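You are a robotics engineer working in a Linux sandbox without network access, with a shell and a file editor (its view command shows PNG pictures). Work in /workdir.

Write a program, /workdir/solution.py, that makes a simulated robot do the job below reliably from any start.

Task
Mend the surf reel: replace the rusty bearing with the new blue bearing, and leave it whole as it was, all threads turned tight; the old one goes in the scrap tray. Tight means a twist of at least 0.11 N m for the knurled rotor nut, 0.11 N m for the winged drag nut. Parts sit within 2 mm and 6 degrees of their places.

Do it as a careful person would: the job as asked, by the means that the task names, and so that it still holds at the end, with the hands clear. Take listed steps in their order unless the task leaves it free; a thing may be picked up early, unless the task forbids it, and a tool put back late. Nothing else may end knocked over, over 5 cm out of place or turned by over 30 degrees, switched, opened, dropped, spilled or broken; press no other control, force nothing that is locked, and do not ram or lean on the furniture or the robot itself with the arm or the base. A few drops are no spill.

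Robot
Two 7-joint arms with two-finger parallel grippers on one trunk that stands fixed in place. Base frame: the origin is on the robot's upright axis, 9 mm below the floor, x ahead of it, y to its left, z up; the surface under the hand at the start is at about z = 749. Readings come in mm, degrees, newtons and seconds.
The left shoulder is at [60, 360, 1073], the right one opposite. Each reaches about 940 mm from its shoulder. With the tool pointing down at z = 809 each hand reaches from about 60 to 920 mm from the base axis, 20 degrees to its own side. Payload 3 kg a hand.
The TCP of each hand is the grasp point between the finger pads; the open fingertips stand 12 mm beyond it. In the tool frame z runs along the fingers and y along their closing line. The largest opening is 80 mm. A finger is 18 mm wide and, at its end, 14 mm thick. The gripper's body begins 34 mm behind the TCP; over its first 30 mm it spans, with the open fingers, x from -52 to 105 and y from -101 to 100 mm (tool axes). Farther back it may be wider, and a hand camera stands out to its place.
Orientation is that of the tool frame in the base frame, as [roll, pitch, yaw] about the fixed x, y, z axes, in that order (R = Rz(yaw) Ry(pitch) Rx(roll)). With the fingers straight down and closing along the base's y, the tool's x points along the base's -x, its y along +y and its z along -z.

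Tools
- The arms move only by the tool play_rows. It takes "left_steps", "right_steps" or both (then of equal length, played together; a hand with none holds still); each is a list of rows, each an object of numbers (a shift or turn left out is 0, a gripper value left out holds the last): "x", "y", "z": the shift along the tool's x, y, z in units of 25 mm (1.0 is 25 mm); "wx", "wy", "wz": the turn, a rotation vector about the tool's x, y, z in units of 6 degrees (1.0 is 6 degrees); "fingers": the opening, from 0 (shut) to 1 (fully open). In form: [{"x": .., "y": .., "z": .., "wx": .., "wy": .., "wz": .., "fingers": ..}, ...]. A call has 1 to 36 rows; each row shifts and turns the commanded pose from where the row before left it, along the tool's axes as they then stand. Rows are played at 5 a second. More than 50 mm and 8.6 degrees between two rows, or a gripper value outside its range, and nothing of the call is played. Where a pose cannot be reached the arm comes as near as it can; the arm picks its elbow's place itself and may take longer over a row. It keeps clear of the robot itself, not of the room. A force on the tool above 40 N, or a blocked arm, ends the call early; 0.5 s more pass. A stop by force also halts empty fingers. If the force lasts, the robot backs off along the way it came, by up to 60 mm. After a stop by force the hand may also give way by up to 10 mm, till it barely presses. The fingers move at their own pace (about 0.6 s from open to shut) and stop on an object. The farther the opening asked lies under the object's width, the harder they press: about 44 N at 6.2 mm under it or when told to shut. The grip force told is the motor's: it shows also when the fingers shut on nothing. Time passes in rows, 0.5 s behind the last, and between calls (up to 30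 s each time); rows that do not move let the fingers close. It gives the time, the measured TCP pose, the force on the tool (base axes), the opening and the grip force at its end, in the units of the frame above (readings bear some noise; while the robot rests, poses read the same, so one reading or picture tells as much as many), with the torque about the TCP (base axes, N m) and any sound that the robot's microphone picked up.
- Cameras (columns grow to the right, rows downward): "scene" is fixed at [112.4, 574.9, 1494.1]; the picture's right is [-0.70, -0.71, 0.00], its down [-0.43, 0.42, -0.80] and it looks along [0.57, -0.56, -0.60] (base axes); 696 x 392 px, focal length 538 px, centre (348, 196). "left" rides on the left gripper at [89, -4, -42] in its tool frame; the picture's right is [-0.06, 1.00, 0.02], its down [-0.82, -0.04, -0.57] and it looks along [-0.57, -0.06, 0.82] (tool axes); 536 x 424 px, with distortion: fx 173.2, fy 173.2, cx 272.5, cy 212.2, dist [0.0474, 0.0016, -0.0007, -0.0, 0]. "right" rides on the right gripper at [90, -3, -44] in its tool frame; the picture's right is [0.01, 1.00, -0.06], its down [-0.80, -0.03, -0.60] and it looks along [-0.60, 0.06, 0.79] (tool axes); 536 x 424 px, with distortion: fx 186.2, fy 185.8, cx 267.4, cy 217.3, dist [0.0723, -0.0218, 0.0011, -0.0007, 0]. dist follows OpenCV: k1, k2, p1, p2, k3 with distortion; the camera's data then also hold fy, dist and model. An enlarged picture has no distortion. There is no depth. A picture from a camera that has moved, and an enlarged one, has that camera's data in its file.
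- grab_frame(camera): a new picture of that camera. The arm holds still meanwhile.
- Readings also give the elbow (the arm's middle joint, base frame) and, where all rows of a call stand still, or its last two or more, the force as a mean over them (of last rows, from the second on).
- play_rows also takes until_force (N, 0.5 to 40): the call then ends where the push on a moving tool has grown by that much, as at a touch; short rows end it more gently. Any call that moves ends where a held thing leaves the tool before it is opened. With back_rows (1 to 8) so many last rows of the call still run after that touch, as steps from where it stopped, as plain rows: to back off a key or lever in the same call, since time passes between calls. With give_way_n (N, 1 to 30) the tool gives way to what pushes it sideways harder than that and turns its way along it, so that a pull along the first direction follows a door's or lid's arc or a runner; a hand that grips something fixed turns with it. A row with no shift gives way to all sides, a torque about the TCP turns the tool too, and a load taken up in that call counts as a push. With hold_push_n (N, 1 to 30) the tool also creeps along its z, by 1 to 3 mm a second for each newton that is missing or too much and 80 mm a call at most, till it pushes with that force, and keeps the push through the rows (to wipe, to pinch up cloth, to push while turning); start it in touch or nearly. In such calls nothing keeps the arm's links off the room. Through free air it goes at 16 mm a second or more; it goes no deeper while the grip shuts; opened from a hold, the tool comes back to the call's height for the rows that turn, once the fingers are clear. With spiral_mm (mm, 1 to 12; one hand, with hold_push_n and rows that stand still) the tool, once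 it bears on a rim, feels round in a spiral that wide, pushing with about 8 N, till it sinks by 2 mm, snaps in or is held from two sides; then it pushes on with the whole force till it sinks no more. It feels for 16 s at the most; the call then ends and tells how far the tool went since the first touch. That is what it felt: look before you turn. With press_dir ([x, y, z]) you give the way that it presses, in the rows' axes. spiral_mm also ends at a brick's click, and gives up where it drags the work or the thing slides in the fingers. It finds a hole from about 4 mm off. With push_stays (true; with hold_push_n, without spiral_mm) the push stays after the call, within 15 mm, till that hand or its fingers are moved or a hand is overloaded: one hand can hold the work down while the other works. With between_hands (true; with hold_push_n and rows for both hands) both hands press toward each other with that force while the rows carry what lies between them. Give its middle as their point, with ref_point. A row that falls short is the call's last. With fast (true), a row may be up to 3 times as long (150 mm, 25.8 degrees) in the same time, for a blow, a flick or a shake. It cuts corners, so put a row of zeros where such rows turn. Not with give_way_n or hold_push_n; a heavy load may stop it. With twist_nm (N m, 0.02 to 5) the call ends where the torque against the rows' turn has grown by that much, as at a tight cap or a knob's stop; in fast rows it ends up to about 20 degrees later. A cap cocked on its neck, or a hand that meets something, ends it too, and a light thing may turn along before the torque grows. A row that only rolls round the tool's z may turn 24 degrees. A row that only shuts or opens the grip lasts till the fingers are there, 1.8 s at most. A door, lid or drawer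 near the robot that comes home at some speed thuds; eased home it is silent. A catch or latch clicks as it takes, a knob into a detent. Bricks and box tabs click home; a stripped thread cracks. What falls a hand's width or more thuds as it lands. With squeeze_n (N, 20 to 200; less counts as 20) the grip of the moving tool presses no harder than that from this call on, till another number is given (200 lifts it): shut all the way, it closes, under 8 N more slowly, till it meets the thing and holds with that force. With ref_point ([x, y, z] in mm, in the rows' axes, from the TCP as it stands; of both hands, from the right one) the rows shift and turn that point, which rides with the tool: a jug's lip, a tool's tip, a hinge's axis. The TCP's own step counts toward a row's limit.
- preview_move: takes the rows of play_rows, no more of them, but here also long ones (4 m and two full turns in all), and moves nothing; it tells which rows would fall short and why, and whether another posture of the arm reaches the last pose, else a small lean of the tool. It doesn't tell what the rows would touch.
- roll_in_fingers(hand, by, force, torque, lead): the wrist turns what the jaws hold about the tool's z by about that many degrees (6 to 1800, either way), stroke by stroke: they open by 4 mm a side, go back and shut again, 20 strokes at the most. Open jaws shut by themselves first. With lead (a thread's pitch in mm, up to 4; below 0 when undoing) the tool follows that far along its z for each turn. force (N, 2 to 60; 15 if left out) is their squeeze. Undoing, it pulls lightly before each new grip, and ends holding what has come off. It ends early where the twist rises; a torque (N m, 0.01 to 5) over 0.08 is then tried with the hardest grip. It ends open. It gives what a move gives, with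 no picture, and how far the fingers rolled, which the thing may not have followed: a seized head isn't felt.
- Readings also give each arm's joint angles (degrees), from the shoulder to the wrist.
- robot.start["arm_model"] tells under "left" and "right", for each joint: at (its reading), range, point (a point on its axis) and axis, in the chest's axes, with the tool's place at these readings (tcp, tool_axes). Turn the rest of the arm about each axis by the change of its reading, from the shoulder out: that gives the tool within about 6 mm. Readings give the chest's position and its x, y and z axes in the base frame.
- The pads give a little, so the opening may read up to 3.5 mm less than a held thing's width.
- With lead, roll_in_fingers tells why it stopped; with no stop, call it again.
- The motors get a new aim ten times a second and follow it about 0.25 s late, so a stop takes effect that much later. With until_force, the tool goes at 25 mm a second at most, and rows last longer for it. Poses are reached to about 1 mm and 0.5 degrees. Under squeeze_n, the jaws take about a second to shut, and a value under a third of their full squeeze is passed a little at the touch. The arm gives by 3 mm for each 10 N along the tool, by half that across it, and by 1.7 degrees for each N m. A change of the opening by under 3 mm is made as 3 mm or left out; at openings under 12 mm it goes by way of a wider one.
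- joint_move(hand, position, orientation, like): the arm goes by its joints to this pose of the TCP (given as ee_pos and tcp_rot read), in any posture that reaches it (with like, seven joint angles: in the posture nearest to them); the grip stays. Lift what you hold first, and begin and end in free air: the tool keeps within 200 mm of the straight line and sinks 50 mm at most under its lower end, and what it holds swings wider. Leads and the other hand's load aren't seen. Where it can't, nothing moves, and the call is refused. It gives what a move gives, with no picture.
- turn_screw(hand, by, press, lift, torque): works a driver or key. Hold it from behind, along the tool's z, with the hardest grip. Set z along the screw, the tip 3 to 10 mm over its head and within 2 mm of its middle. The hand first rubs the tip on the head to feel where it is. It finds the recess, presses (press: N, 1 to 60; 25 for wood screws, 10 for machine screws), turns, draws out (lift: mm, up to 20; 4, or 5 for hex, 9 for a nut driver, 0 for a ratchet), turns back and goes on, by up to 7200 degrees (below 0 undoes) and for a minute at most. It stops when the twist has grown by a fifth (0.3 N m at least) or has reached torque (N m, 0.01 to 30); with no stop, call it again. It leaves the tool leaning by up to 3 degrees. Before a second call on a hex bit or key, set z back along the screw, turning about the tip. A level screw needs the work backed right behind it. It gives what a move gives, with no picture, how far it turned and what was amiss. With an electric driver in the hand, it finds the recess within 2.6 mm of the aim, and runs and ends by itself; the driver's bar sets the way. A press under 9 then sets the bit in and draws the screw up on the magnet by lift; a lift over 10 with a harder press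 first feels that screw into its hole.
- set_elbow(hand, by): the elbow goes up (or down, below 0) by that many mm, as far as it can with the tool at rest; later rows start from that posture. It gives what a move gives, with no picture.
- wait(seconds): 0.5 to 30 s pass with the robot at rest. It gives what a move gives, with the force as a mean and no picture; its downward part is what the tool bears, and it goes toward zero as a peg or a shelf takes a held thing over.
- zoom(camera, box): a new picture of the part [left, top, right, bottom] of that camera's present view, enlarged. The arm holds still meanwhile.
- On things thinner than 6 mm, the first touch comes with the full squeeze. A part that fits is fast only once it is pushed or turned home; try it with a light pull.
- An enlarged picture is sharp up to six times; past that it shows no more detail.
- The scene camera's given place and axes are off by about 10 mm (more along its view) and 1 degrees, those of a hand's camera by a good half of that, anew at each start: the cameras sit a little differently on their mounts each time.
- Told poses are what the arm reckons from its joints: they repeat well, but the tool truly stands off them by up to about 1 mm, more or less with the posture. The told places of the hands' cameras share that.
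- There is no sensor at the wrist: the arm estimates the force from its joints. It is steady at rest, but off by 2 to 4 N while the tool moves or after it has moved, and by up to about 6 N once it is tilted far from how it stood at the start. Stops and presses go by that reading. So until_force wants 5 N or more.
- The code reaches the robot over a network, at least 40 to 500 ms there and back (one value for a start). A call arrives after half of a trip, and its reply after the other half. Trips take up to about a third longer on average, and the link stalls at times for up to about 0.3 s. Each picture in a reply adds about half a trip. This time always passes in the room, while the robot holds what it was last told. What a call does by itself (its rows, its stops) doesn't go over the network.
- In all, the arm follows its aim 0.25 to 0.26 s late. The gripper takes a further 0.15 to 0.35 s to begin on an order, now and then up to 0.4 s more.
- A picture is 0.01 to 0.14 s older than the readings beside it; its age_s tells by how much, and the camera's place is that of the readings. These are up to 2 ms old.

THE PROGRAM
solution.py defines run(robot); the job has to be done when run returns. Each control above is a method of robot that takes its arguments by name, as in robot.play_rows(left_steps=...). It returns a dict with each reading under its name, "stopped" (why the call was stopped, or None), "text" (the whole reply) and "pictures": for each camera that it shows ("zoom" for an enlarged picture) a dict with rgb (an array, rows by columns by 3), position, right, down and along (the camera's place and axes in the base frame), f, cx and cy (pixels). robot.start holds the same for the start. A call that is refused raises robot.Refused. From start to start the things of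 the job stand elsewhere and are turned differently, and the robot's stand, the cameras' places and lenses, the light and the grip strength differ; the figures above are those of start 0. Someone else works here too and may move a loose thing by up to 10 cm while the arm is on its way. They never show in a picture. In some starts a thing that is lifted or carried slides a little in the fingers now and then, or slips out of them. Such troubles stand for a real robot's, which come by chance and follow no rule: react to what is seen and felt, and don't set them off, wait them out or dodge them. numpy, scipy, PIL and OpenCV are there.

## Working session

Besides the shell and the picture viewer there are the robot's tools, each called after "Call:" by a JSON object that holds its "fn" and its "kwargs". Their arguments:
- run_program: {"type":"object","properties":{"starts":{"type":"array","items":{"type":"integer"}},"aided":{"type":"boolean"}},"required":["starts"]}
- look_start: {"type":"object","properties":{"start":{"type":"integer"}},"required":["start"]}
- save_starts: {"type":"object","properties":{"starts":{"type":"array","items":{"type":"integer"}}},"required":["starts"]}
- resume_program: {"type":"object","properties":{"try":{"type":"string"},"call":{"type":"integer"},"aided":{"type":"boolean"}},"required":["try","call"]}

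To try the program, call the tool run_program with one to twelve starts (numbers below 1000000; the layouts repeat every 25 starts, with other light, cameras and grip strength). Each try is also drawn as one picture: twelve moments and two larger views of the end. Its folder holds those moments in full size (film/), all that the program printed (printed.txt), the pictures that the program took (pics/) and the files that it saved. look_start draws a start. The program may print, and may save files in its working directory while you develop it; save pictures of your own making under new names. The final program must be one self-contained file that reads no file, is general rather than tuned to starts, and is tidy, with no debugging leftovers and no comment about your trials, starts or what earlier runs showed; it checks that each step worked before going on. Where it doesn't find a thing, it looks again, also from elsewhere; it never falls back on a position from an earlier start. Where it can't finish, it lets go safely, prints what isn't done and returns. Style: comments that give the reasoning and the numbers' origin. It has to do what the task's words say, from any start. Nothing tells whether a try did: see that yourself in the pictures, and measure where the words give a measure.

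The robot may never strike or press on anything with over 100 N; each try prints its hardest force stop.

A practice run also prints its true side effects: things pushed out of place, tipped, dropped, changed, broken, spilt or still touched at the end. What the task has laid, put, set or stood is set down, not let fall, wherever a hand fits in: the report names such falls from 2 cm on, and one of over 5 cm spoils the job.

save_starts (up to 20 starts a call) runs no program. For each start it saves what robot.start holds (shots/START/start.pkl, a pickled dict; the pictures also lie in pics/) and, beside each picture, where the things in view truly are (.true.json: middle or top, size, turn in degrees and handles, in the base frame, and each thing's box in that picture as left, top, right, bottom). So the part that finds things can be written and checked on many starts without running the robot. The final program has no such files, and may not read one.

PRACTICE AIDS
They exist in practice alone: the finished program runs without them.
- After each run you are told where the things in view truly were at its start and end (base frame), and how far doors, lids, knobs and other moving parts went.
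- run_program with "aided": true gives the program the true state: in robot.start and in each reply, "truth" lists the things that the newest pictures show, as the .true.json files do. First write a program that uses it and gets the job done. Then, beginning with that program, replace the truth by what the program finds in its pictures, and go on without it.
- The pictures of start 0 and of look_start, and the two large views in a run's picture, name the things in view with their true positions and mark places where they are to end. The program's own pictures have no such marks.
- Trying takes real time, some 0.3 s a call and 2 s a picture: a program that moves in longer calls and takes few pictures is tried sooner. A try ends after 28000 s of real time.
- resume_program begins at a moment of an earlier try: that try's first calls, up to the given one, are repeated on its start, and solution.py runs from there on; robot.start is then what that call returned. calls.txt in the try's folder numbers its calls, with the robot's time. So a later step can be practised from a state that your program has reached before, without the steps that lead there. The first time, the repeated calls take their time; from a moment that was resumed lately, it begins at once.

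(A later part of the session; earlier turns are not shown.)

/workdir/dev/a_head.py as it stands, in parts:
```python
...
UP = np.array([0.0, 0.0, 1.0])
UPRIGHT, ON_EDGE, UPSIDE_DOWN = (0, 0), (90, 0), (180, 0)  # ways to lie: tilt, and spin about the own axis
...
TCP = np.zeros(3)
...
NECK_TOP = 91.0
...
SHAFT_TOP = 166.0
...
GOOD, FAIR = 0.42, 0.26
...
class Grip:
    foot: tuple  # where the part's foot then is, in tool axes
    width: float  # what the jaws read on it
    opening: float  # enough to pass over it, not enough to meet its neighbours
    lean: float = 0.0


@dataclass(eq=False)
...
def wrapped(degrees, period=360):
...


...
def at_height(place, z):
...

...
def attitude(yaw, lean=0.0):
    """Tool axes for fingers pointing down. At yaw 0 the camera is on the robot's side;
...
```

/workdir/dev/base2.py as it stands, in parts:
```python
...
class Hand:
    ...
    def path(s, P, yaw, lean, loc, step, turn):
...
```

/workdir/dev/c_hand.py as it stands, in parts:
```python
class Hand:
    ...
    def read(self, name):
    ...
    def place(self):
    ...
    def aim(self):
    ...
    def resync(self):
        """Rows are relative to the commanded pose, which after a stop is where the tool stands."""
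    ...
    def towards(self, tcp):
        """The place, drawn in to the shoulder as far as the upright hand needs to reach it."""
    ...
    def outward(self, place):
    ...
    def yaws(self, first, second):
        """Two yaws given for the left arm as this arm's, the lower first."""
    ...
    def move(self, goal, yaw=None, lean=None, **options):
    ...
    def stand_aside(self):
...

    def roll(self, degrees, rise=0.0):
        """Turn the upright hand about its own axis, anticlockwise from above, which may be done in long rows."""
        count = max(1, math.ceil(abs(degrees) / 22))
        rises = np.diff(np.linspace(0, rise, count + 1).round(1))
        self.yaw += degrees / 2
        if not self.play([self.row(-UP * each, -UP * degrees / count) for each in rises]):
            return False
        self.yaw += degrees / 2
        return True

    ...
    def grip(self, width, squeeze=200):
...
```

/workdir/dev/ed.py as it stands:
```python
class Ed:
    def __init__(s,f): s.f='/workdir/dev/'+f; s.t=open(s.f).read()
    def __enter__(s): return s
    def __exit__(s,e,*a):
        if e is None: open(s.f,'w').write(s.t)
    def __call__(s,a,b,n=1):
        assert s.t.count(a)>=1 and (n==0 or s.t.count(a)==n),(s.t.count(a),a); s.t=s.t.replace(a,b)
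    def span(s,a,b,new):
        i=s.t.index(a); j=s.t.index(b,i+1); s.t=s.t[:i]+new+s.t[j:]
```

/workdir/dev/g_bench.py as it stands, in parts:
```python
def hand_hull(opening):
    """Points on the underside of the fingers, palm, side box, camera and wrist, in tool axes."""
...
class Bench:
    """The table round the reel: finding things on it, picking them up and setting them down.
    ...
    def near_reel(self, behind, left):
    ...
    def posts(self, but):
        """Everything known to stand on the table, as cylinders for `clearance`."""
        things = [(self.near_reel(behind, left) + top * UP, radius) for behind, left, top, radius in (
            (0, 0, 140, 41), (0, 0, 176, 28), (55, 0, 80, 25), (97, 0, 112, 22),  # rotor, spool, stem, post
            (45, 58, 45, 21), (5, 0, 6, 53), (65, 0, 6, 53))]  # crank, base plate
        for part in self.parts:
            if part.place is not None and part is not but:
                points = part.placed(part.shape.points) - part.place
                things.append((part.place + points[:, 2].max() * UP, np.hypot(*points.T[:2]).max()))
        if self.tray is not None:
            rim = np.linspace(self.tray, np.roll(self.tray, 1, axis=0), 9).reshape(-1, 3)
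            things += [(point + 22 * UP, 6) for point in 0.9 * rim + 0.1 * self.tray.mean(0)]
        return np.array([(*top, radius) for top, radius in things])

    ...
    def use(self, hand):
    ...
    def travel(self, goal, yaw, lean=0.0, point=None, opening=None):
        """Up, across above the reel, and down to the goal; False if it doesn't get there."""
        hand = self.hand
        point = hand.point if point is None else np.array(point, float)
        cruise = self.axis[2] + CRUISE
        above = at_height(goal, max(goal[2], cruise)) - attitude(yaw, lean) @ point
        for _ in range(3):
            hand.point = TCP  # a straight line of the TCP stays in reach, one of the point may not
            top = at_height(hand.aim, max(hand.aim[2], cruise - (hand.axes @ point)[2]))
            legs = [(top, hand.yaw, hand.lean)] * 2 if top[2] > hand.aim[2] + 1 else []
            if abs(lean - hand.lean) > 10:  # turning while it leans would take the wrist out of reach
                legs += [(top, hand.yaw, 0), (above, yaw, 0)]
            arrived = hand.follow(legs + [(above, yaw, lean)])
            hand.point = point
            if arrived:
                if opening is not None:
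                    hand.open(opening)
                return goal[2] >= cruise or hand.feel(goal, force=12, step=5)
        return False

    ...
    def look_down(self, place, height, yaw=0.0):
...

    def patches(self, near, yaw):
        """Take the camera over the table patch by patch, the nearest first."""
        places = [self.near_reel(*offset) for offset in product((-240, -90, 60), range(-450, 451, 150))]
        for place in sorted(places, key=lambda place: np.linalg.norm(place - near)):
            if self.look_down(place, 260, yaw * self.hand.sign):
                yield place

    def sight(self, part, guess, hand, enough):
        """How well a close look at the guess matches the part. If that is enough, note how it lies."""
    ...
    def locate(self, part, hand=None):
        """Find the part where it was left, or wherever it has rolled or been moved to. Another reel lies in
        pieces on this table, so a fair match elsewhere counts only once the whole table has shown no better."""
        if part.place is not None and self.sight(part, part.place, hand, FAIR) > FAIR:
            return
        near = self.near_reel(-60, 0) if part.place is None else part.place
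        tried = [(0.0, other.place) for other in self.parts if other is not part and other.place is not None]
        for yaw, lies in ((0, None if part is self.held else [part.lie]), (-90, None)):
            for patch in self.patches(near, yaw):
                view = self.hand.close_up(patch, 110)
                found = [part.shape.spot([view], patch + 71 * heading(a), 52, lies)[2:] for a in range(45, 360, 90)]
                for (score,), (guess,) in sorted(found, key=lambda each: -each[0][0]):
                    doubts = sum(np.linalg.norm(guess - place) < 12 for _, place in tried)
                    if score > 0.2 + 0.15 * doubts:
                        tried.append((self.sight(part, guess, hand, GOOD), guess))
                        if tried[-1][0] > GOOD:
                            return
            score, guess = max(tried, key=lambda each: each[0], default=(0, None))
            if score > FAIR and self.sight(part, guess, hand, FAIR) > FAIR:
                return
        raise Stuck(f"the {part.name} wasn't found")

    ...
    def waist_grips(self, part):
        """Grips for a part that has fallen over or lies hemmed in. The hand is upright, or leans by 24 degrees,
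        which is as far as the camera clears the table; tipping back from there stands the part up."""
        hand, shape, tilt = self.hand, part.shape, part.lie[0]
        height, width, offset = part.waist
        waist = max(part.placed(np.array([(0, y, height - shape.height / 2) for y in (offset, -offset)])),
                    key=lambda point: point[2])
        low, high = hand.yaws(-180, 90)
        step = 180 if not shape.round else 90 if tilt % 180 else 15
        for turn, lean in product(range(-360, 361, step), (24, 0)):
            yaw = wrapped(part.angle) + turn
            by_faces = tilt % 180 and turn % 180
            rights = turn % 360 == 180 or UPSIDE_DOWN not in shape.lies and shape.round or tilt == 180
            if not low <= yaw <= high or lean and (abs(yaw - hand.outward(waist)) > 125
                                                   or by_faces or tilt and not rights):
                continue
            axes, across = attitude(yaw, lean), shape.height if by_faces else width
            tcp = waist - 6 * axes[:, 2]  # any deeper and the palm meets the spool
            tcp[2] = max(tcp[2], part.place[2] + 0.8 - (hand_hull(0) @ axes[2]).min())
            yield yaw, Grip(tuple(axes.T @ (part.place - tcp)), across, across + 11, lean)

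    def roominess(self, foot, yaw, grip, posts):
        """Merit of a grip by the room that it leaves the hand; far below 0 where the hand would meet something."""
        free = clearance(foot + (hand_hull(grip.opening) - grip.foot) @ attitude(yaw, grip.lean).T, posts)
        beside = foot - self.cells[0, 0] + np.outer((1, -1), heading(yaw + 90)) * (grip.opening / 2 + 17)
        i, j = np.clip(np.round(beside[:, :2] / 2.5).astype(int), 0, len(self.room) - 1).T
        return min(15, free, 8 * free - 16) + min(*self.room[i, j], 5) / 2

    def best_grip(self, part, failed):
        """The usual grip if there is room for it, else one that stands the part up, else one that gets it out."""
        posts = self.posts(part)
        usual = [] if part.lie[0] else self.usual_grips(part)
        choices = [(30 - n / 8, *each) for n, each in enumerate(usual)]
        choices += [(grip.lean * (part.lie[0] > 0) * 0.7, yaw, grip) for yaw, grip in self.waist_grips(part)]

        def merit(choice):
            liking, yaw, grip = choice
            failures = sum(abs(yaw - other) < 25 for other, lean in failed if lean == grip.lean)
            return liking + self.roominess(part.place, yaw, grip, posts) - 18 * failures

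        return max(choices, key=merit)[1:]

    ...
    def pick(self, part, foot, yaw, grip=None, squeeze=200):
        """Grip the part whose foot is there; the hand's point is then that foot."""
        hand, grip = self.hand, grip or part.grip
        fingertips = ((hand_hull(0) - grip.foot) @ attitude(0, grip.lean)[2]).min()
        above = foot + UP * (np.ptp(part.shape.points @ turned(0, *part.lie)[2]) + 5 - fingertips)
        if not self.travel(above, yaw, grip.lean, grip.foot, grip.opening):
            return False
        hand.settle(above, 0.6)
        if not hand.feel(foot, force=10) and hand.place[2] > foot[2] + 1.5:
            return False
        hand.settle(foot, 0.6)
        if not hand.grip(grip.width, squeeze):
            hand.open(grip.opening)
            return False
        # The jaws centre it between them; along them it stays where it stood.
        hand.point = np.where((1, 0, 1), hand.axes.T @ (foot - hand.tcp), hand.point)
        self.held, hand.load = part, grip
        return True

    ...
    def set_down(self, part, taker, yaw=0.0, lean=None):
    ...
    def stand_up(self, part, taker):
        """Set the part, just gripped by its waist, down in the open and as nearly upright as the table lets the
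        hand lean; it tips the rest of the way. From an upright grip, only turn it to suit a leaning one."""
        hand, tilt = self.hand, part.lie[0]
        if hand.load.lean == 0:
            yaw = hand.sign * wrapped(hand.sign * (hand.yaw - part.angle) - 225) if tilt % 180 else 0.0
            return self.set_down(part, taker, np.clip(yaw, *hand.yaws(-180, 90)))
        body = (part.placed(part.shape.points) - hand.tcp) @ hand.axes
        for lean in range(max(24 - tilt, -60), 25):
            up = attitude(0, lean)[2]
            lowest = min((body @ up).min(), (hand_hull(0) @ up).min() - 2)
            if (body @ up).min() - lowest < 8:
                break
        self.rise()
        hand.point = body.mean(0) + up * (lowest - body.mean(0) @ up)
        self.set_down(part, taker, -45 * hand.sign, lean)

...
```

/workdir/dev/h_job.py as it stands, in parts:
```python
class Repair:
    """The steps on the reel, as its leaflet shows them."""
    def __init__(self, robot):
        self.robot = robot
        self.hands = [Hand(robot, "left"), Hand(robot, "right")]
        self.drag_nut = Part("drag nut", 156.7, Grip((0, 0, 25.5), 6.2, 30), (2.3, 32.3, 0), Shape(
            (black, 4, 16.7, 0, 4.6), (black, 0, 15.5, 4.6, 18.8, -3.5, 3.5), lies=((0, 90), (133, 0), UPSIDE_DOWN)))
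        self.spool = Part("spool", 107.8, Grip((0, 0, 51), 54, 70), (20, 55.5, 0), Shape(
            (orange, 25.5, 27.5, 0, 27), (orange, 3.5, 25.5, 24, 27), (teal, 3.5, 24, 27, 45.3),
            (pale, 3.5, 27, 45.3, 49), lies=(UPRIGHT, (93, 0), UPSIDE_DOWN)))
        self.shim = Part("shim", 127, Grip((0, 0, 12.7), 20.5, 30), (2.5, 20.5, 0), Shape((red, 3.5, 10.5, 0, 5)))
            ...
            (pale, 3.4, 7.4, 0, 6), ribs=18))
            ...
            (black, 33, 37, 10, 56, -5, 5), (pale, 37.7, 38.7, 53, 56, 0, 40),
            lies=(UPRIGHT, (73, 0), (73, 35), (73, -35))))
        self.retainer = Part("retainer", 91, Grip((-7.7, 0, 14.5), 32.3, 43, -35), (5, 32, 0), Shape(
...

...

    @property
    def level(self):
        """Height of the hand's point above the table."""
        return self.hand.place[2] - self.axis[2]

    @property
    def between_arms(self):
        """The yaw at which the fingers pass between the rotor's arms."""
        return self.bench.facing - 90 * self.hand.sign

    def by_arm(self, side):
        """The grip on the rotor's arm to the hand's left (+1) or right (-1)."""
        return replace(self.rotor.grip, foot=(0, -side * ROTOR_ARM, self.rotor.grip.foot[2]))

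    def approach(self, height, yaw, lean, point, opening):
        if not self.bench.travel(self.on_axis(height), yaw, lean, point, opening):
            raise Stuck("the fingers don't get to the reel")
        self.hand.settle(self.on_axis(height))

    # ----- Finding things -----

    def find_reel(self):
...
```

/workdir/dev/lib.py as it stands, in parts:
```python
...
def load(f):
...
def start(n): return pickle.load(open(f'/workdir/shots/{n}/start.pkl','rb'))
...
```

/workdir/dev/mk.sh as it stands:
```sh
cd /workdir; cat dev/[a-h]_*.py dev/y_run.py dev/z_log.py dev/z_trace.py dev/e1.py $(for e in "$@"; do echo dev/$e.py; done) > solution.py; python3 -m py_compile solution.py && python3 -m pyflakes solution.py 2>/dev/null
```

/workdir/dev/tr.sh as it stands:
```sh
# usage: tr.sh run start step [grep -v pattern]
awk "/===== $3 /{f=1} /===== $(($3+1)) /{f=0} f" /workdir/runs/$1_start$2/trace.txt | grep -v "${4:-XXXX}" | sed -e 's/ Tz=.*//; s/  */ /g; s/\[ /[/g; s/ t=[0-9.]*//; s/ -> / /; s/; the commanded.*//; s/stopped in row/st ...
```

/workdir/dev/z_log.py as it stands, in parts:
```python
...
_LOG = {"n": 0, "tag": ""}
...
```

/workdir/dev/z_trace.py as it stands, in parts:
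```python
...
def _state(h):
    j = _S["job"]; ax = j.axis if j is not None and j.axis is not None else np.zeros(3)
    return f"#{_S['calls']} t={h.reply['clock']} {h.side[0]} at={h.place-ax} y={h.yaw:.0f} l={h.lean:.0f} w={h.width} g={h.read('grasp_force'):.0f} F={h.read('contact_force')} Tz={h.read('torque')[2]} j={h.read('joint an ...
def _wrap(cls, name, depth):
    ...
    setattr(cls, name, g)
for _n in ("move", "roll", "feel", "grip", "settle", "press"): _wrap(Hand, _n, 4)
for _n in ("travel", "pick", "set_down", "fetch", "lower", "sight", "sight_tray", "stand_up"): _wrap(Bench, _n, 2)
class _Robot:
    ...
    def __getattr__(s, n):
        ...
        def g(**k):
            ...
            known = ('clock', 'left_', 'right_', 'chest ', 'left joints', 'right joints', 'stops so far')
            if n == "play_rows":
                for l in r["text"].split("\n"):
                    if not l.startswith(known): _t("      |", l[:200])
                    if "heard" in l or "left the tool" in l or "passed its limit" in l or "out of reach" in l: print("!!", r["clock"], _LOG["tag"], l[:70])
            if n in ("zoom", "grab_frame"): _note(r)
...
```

```bash
cd /workdir && cat > /tmp/e.py <<'EOF'
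import sys; sys.path.insert(0,'/workdir/dev')
from ed import Ed
with Ed('a_head.py') as e:
    e("    width: float  # what the jaws read on it\n","    width: float  # what the jaws read on it; 0 if that can't be foreseen\n")
    e("    lean: float = 0.0\n","    lean: float = 0.0\n    rights: bool = False  # whether leaning back stands the fallen part up\n")
with Ed('c_hand.py') as e:
    e('''    def roll(self, degrees''','''    @property
    def wound_up(self):
        """Moves close by the shoulder wind its first and third joints toward their ends (164 degrees)."""
        first, _, third = self.read("joint angles")[:3]
        return max(abs(first), abs(third)) > 100

    def unwind(self, lowest):
        """Go back to the arm's first posture, high above the table, if the TCP can first be raised over `lowest`."""
        home = {name: list(map(float, self.robot.start[f"{self.side}_{reading}"])) for name, reading in (
            ("position", "ee_pos"), ("orientation", "tcp_rot"), ("like", "joint angles"))}
        self.point = TCP
        self.move(self.towards(at_height(self.aim, max(self.aim[2], lowest + 60))))
        if self.tcp[2] > lowest:
            with suppress(self.robot.Refused):
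                self.reply = self.robot.joint_move(hand=self.side, **home)
                self.yaw = 0.0
                self.resync()

    def roll(self, degrees''')
with Ed('h_job.py') as e:
    e("(73, 35), (73, -35))","(73, 35), (73, -35), (117, 180))")
with Ed('g_bench.py') as e:
    e('''            (0, 0, 140, 41), (0, 0, 176, 28), (55, 0, 80, 25), (97, 0, 112, 22),  # rotor, spool, stem, post
''','''            (0, 0, SHAFT_TOP, 5), (0, 0, NECK_TOP, 25), (55, 0, 80, 25), (97, 0, 112, 22),  # shaft, body, stem, post
''')
    e('''            if part.place is not None and part is not but:
                points =''','''            if part is but:
                continue
            if part.place is None:
                things.append((self.axis + (part.seat + part.shape.height) * UP, part.shape.radius + 2))
            else:
                points =''')
    e('''            hand.point = TCP  # a straight line''','''            if hand.wound_up:
                hand.unwind(cruise + 70 - (hand.axes @ point)[2])  # on the way the tool may sink by 50 mm
            hand.point = TCP  # a straight line''')
    e('''            if arrived:
                if opening''','''            if arrived and not (hand.wound_up and attempt == 0):
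                if opening''')
    e("        for _ in range(3):\n            if hand.wound_up","        for attempt in range(3):\n            if hand.wound_up")
    e.span("        step = 180 if not shape.round","    def roominess",'''        for turn, lean in product(range(-360, 361, 180 if offset else 15), (24, 0)):
            yaw = wrapped(part.angle) + turn
            if not low <= yaw <= high or lean and abs(yaw - hand.outward(waist)) > 125:
                continue
            by_waist = tilt % 180 == 0 or turn % 180 == 0
            by_faces = shape.round and turn % 90 == 0
            across = width if by_waist else shape.height if by_faces else 0
            opening = min((across or math.hypot(width, shape.height)) + 11, 80)
            either_way = tilt == 180 or shape.round and UPSIDE_DOWN not in shape.lies
            rights = bool(tilt and lean and by_waist and (either_way or turn % 360 == 180))
            axes = attitude(yaw, lean)
            tcp = waist - 6 * axes[:, 2]  # any deeper and the palm meets the spool
            tcp[2] = max(tcp[2], part.place[2] + 0.8 - (hand_hull(0) @ axes[2]).min())
            yield yaw, Grip(tuple(axes.T @ (part.place - tcp)), across, opening, lean, rights)

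''')
    e("[(grip.lean * (part.lie[0] > 0) * 0.7, yaw, grip) for yaw, grip in self.waist_grips(part)]",
      "[(20 * grip.rights - grip.lean / 8 - 15 * (not grip.width), yaw, grip)\n                    for yaw, grip in self.waist_grips(part)]")
    e('''        if not hand.grip(grip.width, squeeze):
            hand.open''','''        if not hand.grip(grip.width, squeeze) and grip.width or hand.width < 3:
            hand.open''')
    e("self.held, hand.load = part, grip\n","self.held, hand.load = part, replace(grip, width=hand.width)\n")
    e.span('''        hand lean; it tips the rest''','''        body = (part.placed''','''        hand lean; it tips the rest of the way. From any other grip, only turn it to suit one that rights it."""
        hand, tilt = self.hand, part.lie[0]
        if not hand.load.rights:
            turn = hand.yaw - part.angle if tilt % 180 and not hand.load.lean else 180
            yaw = hand.sign * wrapped(hand.sign * turn - 225)
            return self.set_down(part, taker, np.clip(yaw, *hand.yaws(-180, 90)))
''')
    e('''    def patches(self, near, yaw):''','''    def patches(self, near, yaw, count=None):''')
    e("key=lambda place: np.linalg.norm(place - near)):","key=lambda place: np.linalg.norm(place - near))[:count]:")
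    e('''        for yaw, lies in ((0, None if part is self.held else [part.lie]), (-90, None)):
            for patch in self.patches(near, yaw):''','''        for yaw, count, lies in ((0, 12, None if part is self.held else [part.lie]), (-90, None, None)):
            for patch in self.patches(near, yaw, count):''')
    e('''            score, guess = max(tried, key=lambda each: each[0], default=(0, None))
            if score > FAIR and self.sight(part, guess, hand, FAIR) > FAIR:
                return
''','''            for score, guess in sorted(tried, key=lambda each: np.linalg.norm(each[1] - near) / 3000 - each[0]):
                if score > FAIR and self.sight(part, guess, hand, FAIR) > FAIR:
                    return
''')
    e("only once the whole table has shown no better","only once the search has shown no better one")
with Ed('z_trace.py') as e:
    e("[[2,3,5,6]].round()","[[2,0,1,6]].round()")
    e('"settle", "press")','"settle", "press", "unwind")')
    e('''if n == "play_rows":''','''if n in ("play_rows", "joint_move"):''')
    e('''or "out of reach" in l: print("!!", r["clock"], _LOG["tag"], l[:70])''','''or "out of reach" in l and _S.get("oor") != _LOG["tag"]:
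                        print("!!", r["clock"], _LOG["tag"], l[:50])
                        if "out of reach" in l: _S["oor"] = _LOG["tag"]''')
EOF
python3 /tmp/e.py
cat > dev/e4.py <<'EOF'

def run(robot):
    job=_S['job']=Repair(_Robot(robot));job.axis=np.array([700.,0,742]);job.hand=job.hands[0]
    b=job.bench=Bench(job.hands,job.axis,0,[])
    for h in job.hands: h.white=1
    job.hands[1].stand_aside()
    for h in job.hands:
        b.use(h)
        for x,y,yaw in ((0,0,0),(-240,300,0),(-240,450,-180),(60,450,0),(-20,200,90),(-60,-150,0),(-300,100,0),(0,0,-90),(-330,200,-180),(0,0,0),(-240,-100,0),(60,150,-180)):
            t=h.reply['clock'];ok=b.look_down(b.near_reel(x,y*h.sign),190,yaw*h.sign)
            print(h.side[0],x,y,yaw,ok,'%.0f s'%(h.reply['clock']-t),h.read('joint angles').round(),h.place-job.axis)
EOF
sh dev/mk.sh e4
```

```text
(no output)
```

Call:
{"fn": "run_program", "kwargs": {"starts": [77,1], "aided": true}}

```text
start 77: the program ran to its end; ended at 101 s after 27 calls; force stops 0; side effects: none; picture: runs/063_start77/film.png
truly, at the start (base frame, mm): blue bearing middle [625.0, -136.0, 742.0], turned 97.0 degrees; surf reel rotor middle [755.0, -117.0, 849.0], turned -91.0 degrees; surf reel spool middle [746.0, -117.0, 869.0], turned -91.0 degrees; winged drag nut middle [746.0, -117.0, 904.0], turned 61.0 degrees; scrap tray top [743.0, -273.0, 741.0], turned -87.0 degrees; red pawl middle [723.0, 106.0, 741.0], turned 62.0 degrees; bronze click wheel middle [674.0, 273.0, 740.0], turned -59.0 degrees; pawl spring middle [762.0, 146.0, 741.0], turned 160.0 degrees; red pawl middle [734.0, 272.0, 741.0], turned 16.0 degrees; pawl spring middle [789.0, 229.0, 741.0], turned -114.0 degrees; fly reel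 spool middle [868.0, 170.0, 757.0], turned -89.0 degrees; scrap tray middle [743.0, -273.0, 748.0], turned -87.0 degrees; wooden grip middle [753.0, 416.0, 749.0], turned -56.0 degrees
truly, at the end (base frame, mm): blue bearing middle [625.0, -136.0, 742.0], turned 97.0 degrees; surf reel rotor middle [755.0, -117.0, 849.0], turned -91.0 degrees; surf reel spool middle [746.0, -117.0, 869.0], turned -91.0 degrees; winged drag nut middle [746.0, -117.0, 904.0], turned 61.0 degrees; scrap tray top [743.0, -273.0, 741.0], turned -87.0 degrees; scrap tray middle [743.0, -273.0, 748.0], turned -87.0 degrees; surf reel leaflet middle [990.0, -104.0, 870.0], turned -101.0 degrees; red pawl middle [723.0, 106.0, 741.0], turned 62.0 degrees; pawl spring middle [762.0, 146.0, 741.0], turned 160.0 degrees; fly reel spool middle [868.0, 170.0, 757.0], turned -89.0 degrees; pawl spring middle [789.0, 229.0, 741.0], turned -114.0 degrees
l 0 0 0 True 5 s [24. 41.  7. 77. -5. 62. 32.] [ -0.3   0.  190.2]
l -240 300 0 True 3 s [  9. -12.  -0. 154.  -0.  39.   9.] [-239.9  299.   190.8]
l -240 450 -180 True 6 s [  22.  -14.  -36.  153.  -13.   40. -183.] [-240.2  449.7  189.8]
l 60 450 0 True 5 s [ 24.  43. -41.  86.  30.  63. -23.] [ 59.9 449.8 190.3]
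l -20 200 90 True 3 s [ 64.  39. -58. 104.  39.  59.  81.] [-19.9 201.2 189.9]
l -60 -150 0 True 3 s [ 60.  55. -34.  59.  29.  73.  30.] [ -60.6 -149.1  189.6]
l -300 100 0 True 2 s [ 86. -13. -50. 150. -16.  40.  49.] [-301.3   99.   190.6]
l 0 0 -90 True 3 s [ 52.  45. -32.  76.  24.  65. -73.] [ -0.4   0.1 190.8]
l -330 200 -180 True 3 s [  57.  -26.  -34.  163.  -22.   42. -137.] [-330.4  199.7  189.9]
l 0 0 0 True 5 s [ 55.  47. -36.  76.  28.  66.  16.] [ -1.   -0.7 190.2]
l -240 -100 0 True 2 s [ 87.  24. -41. 112.  20.  50.  36.] [-240.   -99.8  190.5]
l 60 150 -180 True 6 s [  27.   41.  -14.   78.   10.   62. -169.] [ 59.8 149.4 190.5]
r 0 0 0 True 55 s [20. 42. 12. 77. -9. 62. 34.] [ -0.2   0.4 189.5]
r -240 300 0 True 3 s [  3. -12.   6. 154.   2.  38.   7.] [-239.5 -299.   189.8]
r -240 450 -180 True 6 s [  16.  -13.  -29.  153.  -10.   39. -185.] [-239.5 -448.9  190.1]
r 60 450 0 True 6 s [ 19.  40. -34.  86.  24.  61. -20.] [  60.3 -449.6  189.8]
r -20 200 90 True 3 s [ 59.  35. -50. 104.  32.  56.  85.] [ -19.7 -200.   189.2]
r -60 -150 0 True 3 s [ 56.  53. -26.  60.  21.  71.  33.] [-60.3 149.5 190. ]
r -300 100 0 True 3 s [ 73. -11. -36. 150. -10.  39.  45.] [-300.4 -100.2  189.9]
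r 0 0 -90 True 3 s [ 47.  43. -24.  77.  18.  63. -70.] [ -0.1  -0.  189.4]
r -330 200 -180 True 3 s [  49.  -24.  -25.  163.  -15.   40. -142.] [-330.5 -200.   189.4]
r 0 0 0 True 5 s [ 48.  44. -27.  76.  20.  64.  19.] [  0.2  -0.  189.7]
r -240 -100 0 True 2 s [ 76.  21. -29. 113.  14.  49.  40.] [-240.8  100.   189.6]
r 60 150 -180 True 5 s [  20.   40.   -4.   79.    3.   62. -165.] [  59.9 -150.1  190.1]

start 1: the program ran to its end; ended at 100 s after 27 calls; force stops 0; side effects: none; picture: runs/063_start1/film.png
truly, at the start (base frame, mm): blue bearing middle [498.0, 0.0, 746.0], turned 30.0 degrees; surf reel rotor middle [630.0, 60.0, 852.0], turned -93.0 degrees; surf reel spool middle [621.0, 60.0, 873.0], turned -93.0 degrees; winged drag nut middle [621.0, 60.0, 907.0], turned 178.0 degrees; scrap tray top [599.0, -73.0, 744.0], turned -78.0 degrees; red pawl middle [629.0, 322.0, 744.0], turned 52.0 degrees; pawl spring middle [669.0, 310.0, 744.0], turned 170.0 degrees; red pawl middle [651.0, 398.0, 744.0], turned -54.0 degrees
truly, at the end (base frame, mm): blue bearing middle [498.0, 0.0, 746.0], turned 30.0 degrees; surf reel rotor middle [630.0, 60.0, 852.0], turned -93.0 degrees; surf reel spool middle [621.0, 60.0, 873.0], turned -93.0 degrees; winged drag nut middle [621.0, 60.0, 907.0], turned 178.0 degrees; scrap tray top [599.0, -73.0, 744.0], turned -78.0 degrees; surf reel leaflet middle [874.0, -41.0, 873.0], turned -85.0 degrees; scrap tray middle [599.0, -73.0, 751.0], turned -78.0 degrees; gear cover middle [644.0, -410.0, 759.0], turned -160.0 degrees; gear bridge middle [485.0, -416.0, 777.0], turned -69.0 degrees
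l 0 0 0 True 6 s [21. 41. 12. 77. -9. 62. 34.] [ -0.8   0.1 188.8]
l -240 300 0 True 3 s [  4. -13.   5. 154.   2.  38.   7.] [-241.4  299.9  189.6]
l -240 450 -180 True 5 s [  17.  -13.  -31.  153.  -11.   39. -185.] [-240.1  450.2  190.1]
l 60 450 0 True 5 s [ 19.  40. -35.  86.  25.  62. -21.] [ 59.3 450.8 189.7]
l -20 200 90 True 3 s [ 60.  35. -52. 104.  33.  57.  84.] [-20.9 200.7 189.1]
l -60 -150 0 True 3 s [ 57.  53. -26.  60.  22.  71.  32.] [ -60.  -150.2  190.4]
l -300 100 0 True 2 s [ 74. -11. -38. 150. -10.  40.  45.] [-300.7  100.1  189.7]
l 0 0 -90 True 3 s [ 48.  44. -26.  77.  20.  64. -71.] [ -0.3  -0.1 190.4]
l -330 200 -180 True 3 s [  50.  -25.  -26.  164.  -17.   40. -141.] [-330.7  200.   189.2]
l 0 0 0 True 5 s [ 50.  44. -29.  77.  22.  64.  19.] [ -0.5  -0.4 190. ]
l -240 -100 0 True 2 s [ 78.  22. -32. 112.  15.  50.  39.] [-238.9  -99.1  189.8]
l 60 150 -180 True 5 s [  21.   40.   -6.   79.    5.   62. -166.] [ 59.7 151.1 189. ]
r 0 0 0 True 54 s [26. 41.  5. 77. -4. 62. 31.] [  1.   -1.  191.3]
r -240 300 0 True 3 s [ 11. -12.  -2. 154.  -1.  39.   9.] [-239.2 -299.4  190.1]
r -240 450 -180 True 5 s [  24.  -14.  -38.  152.  -14.   40. -183.] [-239.3 -449.4  190.2]
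r 60 450 0 True 5 s [ 25.  44. -42.  85.  31.  64. -24.] [  60.5 -449.1  190.4]
r -20 200 90 True 3 s [ 66.  42. -61. 103.  42.  61.  80.] [ -18.9 -199.6  190.2]
r -60 -150 0 True 3 s [ 61.  56. -35.  59.  30.  73.  30.] [-59.3 150.2 189.9]
r -300 100 0 True 3 s [ 91. -14. -55. 149. -18.  41.  51.] [-298.9  -99.5  190.3]
r 0 0 -90 True 3 s [ 53.  46. -34.  76.  26.  66. -74.] [  0.6   0.5 190.8]
r -330 200 -180 True 3 s [  59.  -27.  -36.  162.  -23.   42. -136.] [-329.1 -199.4  189.9]
r 0 0 0 True 5 s [ 56.  48. -38.  75.  30.  67.  15.] [  0.6   0.2 190.4]
r -240 -100 0 True 2 s [ 90.  26. -44. 112.  22.  51.  34.] [-239.6  100.6  189.9]
r 60 150 -180 True 6 s [  28.   41.  -16.   78.   11.   62. -169.] [  59.9 -149.8  189.8]
```

```bash
cd /workdir && cat > /tmp/e.py <<'EOF'
import sys; sys.path.insert(0,'/workdir/dev')
from ed import Ed
with Ed('c_hand.py') as e:
    e("return max(abs(first), abs(third)) > 100","return abs(first) > 130 or abs(third) > 100")
with Ed('e3.py') as e:
    e("if s is None or s[0][2]<-50","if s is not None and s[0][2]<-50")
    e("        z=rng.uniform(70,150)","        if h.lean>-5: yaw=h.outward(spot)+rng.uniform(-110,110);yaw=float(np.clip(yaw,*h.yaws(-170,40)))\n        z=rng.uniform(70,150)")
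EOF
python3 /tmp/e.py; sh dev/mk.sh e3
```

```text
(no output)
```

Call:
{"fn": "run_program", "kwargs": {"starts": [78,80,84,85], "aided": true}}

```text
start 78: the program ran to its end; ended at 3591 s after 1431 calls; force stops 12, the hardest at 67 N; side effects: none; picture: runs/064_start78/film.png
truly, at the start (base frame, mm): blue bearing middle [540.0, 142.0, 739.0], turned 134.0 degrees; surf reel rotor middle [661.0, 46.0, 845.0], turned -95.0 degrees; surf reel spool middle [652.0, 47.0, 866.0], turned -95.0 degrees; winged drag nut middle [652.0, 47.0, 901.0], turned -116.0 degrees; scrap tray top [618.0, -129.0, 737.0], turned -114.0 degrees; scrap tray middle [618.0, -129.0, 744.0], turned -114.0 degrees
truly, at the end (base frame, mm): blue bearing middle [542.0, 267.0, 739.0], turned 76.0 degrees; bearing retainer middle [473.0, 237.0, 738.0], turned -47.0 degrees; surf reel rotor middle [474.0, -61.0, 759.0], turned -123.0 degrees; clicker gear middle [532.0, 207.0, 736.0], turned 91.0 degrees; red spool shim middle [483.0, 167.0, 736.0], turned -49.0 degrees; surf reel spool middle [502.0, 18.0, 758.0], turned -155.0 degrees; knurled rotor nut middle [423.0, 96.0, 740.0], turned 131.0 degrees; winged drag nut middle [557.0, -94.0, 750.0], turned -80.0 degrees; rusty bearing middle [413.0, 166.0, 739.0], turned -66.0 degrees; scrap tray top [618.0, -129.0, 737.0], turned -114.0 degrees
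axis [652.2  47.  733.7] slack 0.89 64.0 -5.0 left
!! 1386.0 02 nut stopped in row 2 (left hand): the force on the too
!! 1387.2 02 nut stopped in row 2 (left hand): the force on the too
!! 1388.2 02 nut stopped in row 2 (left hand): the force on the too
!! 1389.3 02 nut stopped in row 2 (left hand): the force on the too
!! 1390.3 02 nut stopped in row 2 (left hand): the force on the too
!! 1391.3 02 nut stopped in row 2 (left hand): the force on the too
!! 1392.3 02 nut stopped in row 2 (left hand): the force on the too
!! 1393.3 02 nut stopped in row 2 (left hand): the force on the too
!! 1394.3 02 nut stopped in row 2 (left hand): the force on the too
!! 1395.3 02 nut stopped in row 2 (left hand): the force on the too
!! 1396.3 02 nut stopped in row 2 (left hand): the force on the too
!! 1397.3 02 nut stopped in row 2 (left hand): the force on the too
drag nut ([-95, -141, 16], 94) FAILED Stuck("the drag nut can't be set down") ([-95, -141, 16], 94)
!! 1426.2 03 spool heard: thud
spool ([-162, -27, 24], 0) -> ([-149, -30, 24], 0) 52 s
shim ([-182, 57, 3], 0) -> ([-169, 120, 3], 0) 50 s
!! 1623.6 06 gear heard: thud
clicker gear ([60, 145, 3], 0) -> ([-120, 160, 3], 0) 148 s
rotor nut ([-115, 65, 7], 0) -> ([-229, 49, 7], 0) 61 s
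!! 2180.5 08 rotor heard: thud
rotor ([-178, -108, 26], 117) FAILED Stuck("the drag nut wasn't found") ([-178, -108, 26], 117)
!! 3159.3 09 retainer heard: thud
retainer ([-174, 183, 5], 0) -> ([-179, 190, 5], 0) 137 s
!! 3373.9 10 bearing heard: thud
rusty bearing ([-240, -42, 6], 0) -> ([-239, 119, 6], 0) 86 s
blue bearing ([-112, 61, 6], 0) -> ([-110, 220, 6], 0) 68 s

start 80: the program ran to its end; ended at 2704 s after 1277 calls; force stops 0; side effects: fly knob was pushed out of place; picture: runs/064_start80/film.png
truly, at the start (base frame, mm): blue bearing middle [552.0, 162.0, 747.0], turned 173.0 degrees; surf reel rotor middle [583.0, 43.0, 853.0], turned -89.0 degrees; surf reel spool middle [575.0, 42.0, 874.0], turned -89.0 degrees; winged drag nut middle [575.0, 42.0, 909.0], turned -164.0 degrees; scrap tray top [549.0, -163.0, 745.0], turned -105.0 degrees; scrap tray middle [549.0, -163.0, 752.0], turned -105.0 degrees; pawl spring middle [640.0, 361.0, 745.0], turned -171.0 degrees; fly reel spool middle [735.0, 386.0, 761.0], turned -116.0 degrees; red pawl middle [503.0, 298.0, 745.0], turned 25.0 degrees; pawl spring middle [606.0, 429.0, 745.0], turned -162.0 degrees; red pawl middle [478.0, 398.0, 745.0], turned -19.0 degrees
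truly, at the end (base frame, mm): 
axis [575.   42.1 742.5] slack 1.81 17.0 1.0 left
!! 186.6 02 nut heard: thud
drag nut ([76, 204, 8], 0) -> ([-120, 40, 8], 0) 196 s
spool ([-205, -35, 27], 93) -> ([-201, 81, 23], 0) 136 s
!! 604.4 05 shim heard: thud
shim ([-124, -148, 2], 0) -> ([-119, -30, 2], 0) 59 s
clicker gear ([-98, 135, 2], 0) -> ([-120, 150, 2], 0) 83 s
!! 1057.8 07 nut heard: thud
rotor nut None FAILED Slipped() ([-174, -71, 194], 179)
!! 1101.3 07 nut heard: thud
rotor ([-180, -13, 27], 0) -> ([-242, -10, 27], 0) 212 s
retainer ([-110, 148, 9], 161) -> ([-130, 219, 4], 0) 198 s
!! 1671.6 10 bearing heard: thud
rusty bearing ([-124, -168, 5], 0) -> ([-203, 230, 5], 0) 65 s
!! 1779.7 10 bearing heard: thud
!! 1987.7 10 bearing right hand out of reach, approached as far as the 
blue bearing ([-90, -266, 5], 180) -> None 907 s

start 84: the program ran to its end; ended at 3475 s after 1495 calls; force stops 3, the hardest at 40 N; side effects: none; picture: runs/064_start84/film.png
truly, at the start (base frame, mm): blue bearing middle [695.0, 79.0, 745.0], turned 93.0 degrees; surf reel rotor middle [771.0, -83.0, 851.0], turned -90.0 degrees; surf reel spool middle [762.0, -83.0, 872.0], turned -90.0 degrees; winged drag nut middle [762.0, -83.0, 907.0], turned 22.0 degrees; scrap tray top [767.0, -237.0, 743.0], turned -123.0 degrees; red pawl middle [705.0, 236.0, 743.0], turned 81.0 degrees; red pawl middle [714.0, 284.0, 743.0], turned 3.0 degrees; wooden grip middle [691.0, 356.0, 752.0], turned -104.0 degrees
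truly, at the end (base frame, mm): 
axis [763.2 -83.6 739.3] slack 1.44 22.0 0.5 right
!! 211.9 02 nut heard: thud
drag nut ([-37, 128, 10], 0) -> ([-180, -59, 10], 0) 254 s
!! 500.4 03 spool heard: thud
spool None -> ([-140, 21, 25], 0) 219 s
!! 776.2 05 shim heard: thud
shim ([-59, -147, 2], 180) -> ([-141, -119, 2], 180) 66 s
!! 1504.0 06 gear stopped in row 3 (right hand): the force on the to
!! 1704.2 06 gear stopped in row 4 (right hand): the force on the to
clicker gear ([-141, -15, 7], 90) FAILED Stuck("the clicker gear can't be picked up") None
!! 1996.5 07 nut stopped in row 16 (right hand): the force on the t
!! 2166.3 07 nut heard: thud
rotor nut None -> None 177 s
!! 2392.4 08 rotor heard: thud
rotor None -> None 355 s
!! 2781.7 09 retainer heard: thud
retainer None -> None 120 s
!! 2992.3 10 bearing heard: thud
rusty bearing None -> None 67 s
!! 3106.0 10 bearing heard: thud
blue bearing None -> None 353 s

start 85: the program ran to its end; ended at 2103 s after 1005 calls; force stops 0; side effects: none; picture: runs/064_start85/film.png
truly, at the start (base frame, mm): blue bearing middle [420.0, 100.0, 739.0], turned 65.0 degrees; surf reel rotor middle [550.0, 54.0, 846.0], turned -93.0 degrees; surf reel spool middle [542.0, 55.0, 866.0], turned -93.0 degrees; winged drag nut middle [542.0, 55.0, 901.0], turned -9.0 degrees; scrap tray top [491.0, -93.0, 738.0], turned -81.0 degrees; scrap tray middle [491.0, -93.0, 745.0], turned -81.0 degrees; surf reel leaflet middle [798.0, 55.0, 866.0], turned -79.0 degrees; fly reel spool middle [732.0, 368.0, 754.0], turned -158.0 degrees; red pawl middle [535.0, 322.0, 738.0], turned 68.0 degrees
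truly, at the end (base frame, mm): 
axis [542.   55.  734.4] slack 1.18 170.0 -3.5 left
drag nut ([-64, 90, 9], 0) -> ([-151, 100, 9], 0) 104 s
!! 433.8 03 spool right hand out of reach, approached as far as the 
spool ([-262, 200, 28], 93) -> ([-199, -60, 24], 0) 332 s
!! 689.5 05 shim heard: thud
shim ([-216, 75, 2], 0) -> ([-220, 90, 2], 0) 78 s
!! 804.7 06 gear heard: thud
clicker gear ([126, 50, 3], 0) -> ([-119, 170, 3], 0) 111 s
!! 1190.0 07 nut heard: thud
rotor nut None FAILED Slipped() ([-179, 160, 195], 179)
!! 1262.7 07 nut heard: thud
rotor None -> None 155 s
retainer None -> None 122 s
!! 1718.0 10 bearing heard: thud
rusty bearing None -> None 92 s
!! 1934.4 10 bearing right hand out of reach, approached as far as the 
!! 2092.4 10 bearing heard: thud
!! 2092.4 10 bearing stopped in row 13 (left hand): the held thing left
blue bearing None FAILED Slipped() None
```

```bash
cd /workdir; cat > dev/dr.sh <<'EOF'
sh /workdir/dev/tr.sh $1 $2 $3 "^ *\(move\|feel\|settle\|roll\)" | sed -n '/DROP/,$p' | grep -v "travel [-0-9.]* True\|0.4 0.0 \|^ *| stop.*changed\|^ *spot ([-0-9, ]*) [-0-9.]* [0-9.]* \[\|set_down\|fetch" | grep -v "TRUTH.*None \[" | sed -e 's/\(0\.[0-9][0-9]\)[0-9]*/\1/g; s/ F=.*//; s/ #[0-9]*//; s/\(sight.*\) at=.*/\1/' | cut -c1-150
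EOF
sh dev/dr.sh 064 78 2 | grep -v "^ spot\|sight drag nut 0.4 0.[012]" | head -24; echo; sh dev/dr.sh 064 80 7 | head -20; echo; sh dev/dr.sh 064 78 8 | head -24
```

```text
DROP drag nut ([-95, -141, 16], 94)
 sight drag nut 0.4 0.31 l
 sight drag nut 0.3 0.32 l
 travel -95.0 0 48.4 False l at=[-0.6 0.3 148.5] y=-95 l=0 w=48.9
 pick drag nut -95.0 False l at=[-0.6 0.3 148.5] y=-95 l=0 w=48.9
 sight drag nut 0.3 0.0 l
 sight drag nut 0.4 0.32 l
 sight drag nut 0.3 0.29 l
 travel 73.0 0 48.4 False l at=[-0.1 1. 148. ] y=73 l=0 w=48.9
 pick drag nut 73.0 False l at=[-0.1 1. 148. ] y=73 l=0 w=48.9
 sight blue bearing 0.3 0.83 l
 sight_tray True l
 sight drag nut 0.3 0.33 l
 travel -122.0 24 48.4 False l at=[-1. -0.2 151.2] y=-122 l=24 w=48.9
 pick drag nut -122.0 False l at=[-1. -0.2 151.2] y=-122 l=24 w=48.9
 sight drag nut 0.3 0.0 l
 sight drag nut 0.4 0.31 l
 sight drag nut 0.3 0.31 l
 travel -64.0 0 48.4 False l at=[-0.9 -0.4 148. ] y=-64 l=0 w=48.9
 pick drag nut -64.0 False l at=[-0.9 -0.4 148. ] y=-64 l=0 w=48.9
 sight drag nut 0.3 0.0 l
 sight drag nut 0.4 0.38 l
 sight drag nut 0.3 0.36 l
 travel -111.0 24 48.4 True l at=[43.5 50.9 35.7] y=-111 l=24 w=48.9

DROP rotor nut None
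 spot (0, 0) 0.0 0.75 0.69 [-154.2 -110.8] [-152.5 -111.1]
 sight rotor nut 0.4 0.72 l
 travel 0.0 0.0 27 True l at=[-153.4 -110.4 8.2] y=0 l=0 w=26.9
 grip 19.1 200 True l at=[-153.3 -110.7 -0.1] y=0 l=0 w=19.0
 pick rotor nut 0.0 True l at=[-153.4 -110.7 -0. ] y=0 l=0 w=19.0
 TRUTH None knurled rotor nut [0.2 0.3 112.3] [-173.8 -70.7 194.3] -35.0 179
 | heard: thud

DROP rotor ([-178, -108, 26], 117)
 spot (0, 0) 186.0 0.18 0.07 [-0.9 4. ] [7.4 1.4]
 spot (0, 0) 229.0 0.07 0.19 [-4.4 7.1] [-1. 1.4]
 spot (117, 180) 147.0 0.57 0.55 [-174.9 -109.6] [-174.9 -109.8]
 sight rotor 0.4 0.55 l
 travel -33.0 0 18 True l at=[-174.8 -110. 45.9] y=-33 l=0 w=18.0
 pick rotor -33.0 False l at=[-174.8 -110.2 41. ] y=-33 l=0 w=18.0
 spot (117, 180) 148.0 0.56 0.57 [-174.6 -109.7] [-174.6 -109.7]
 sight rotor 0.3 0.56 l
 travel -32.0 24 18 True l at=[-174.9 -109.3 50.1] y=-32 l=24 w=18.0
 pick rotor -32.0 False l at=[-175.3 -110.1 43.6] y=-32 l=24 w=18.0
 spot (133, 0) 164.0 0.34 0.4 [47.2 47.2] [47.6 62.4]
 sight drag nut 0.3 0.0 l
 spot (133, 0) 348.0 0.36 0.39 [59.3 51.4] [44.3 51.3]
 spot (180, 0) 85.0 0.24 0.32 [100.6 -7.4] [99.4 -10.1]
 sight drag nut 0.4 0.28 l
 spot (133, 0) 165.0 0.39 0.34 [50.7 60.1] [38.4 49.7]
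 spot (180, 0) 144.0 0.33 0.25 [-6.6 2.2] [0.1 -1.1]
 spot (133, 0) 261.0 0.31 0.32 [-157.9 -117.2] [-162.4 -75.3]
 spot (133, 0) 20.0 0.3 0.2 [-4.4 9.4] [-5.2 -15.3]
 spot (0, 90) 160.0 0.01 0.18 [98.5 -34.3] [97.5 -23.5]
 spot (133, 0) 10.0 0.29 0.27 [-145.4 -98.4] [-155.7 -91.2]
 spot (180, 0) 18.0 0.27 0.46 [-174.9 -130.8] [-157. -118.7]
 spot (180, 0) 245.0 0.22 0.33 [100.7 -7.1] [99.1 -10.4]
```

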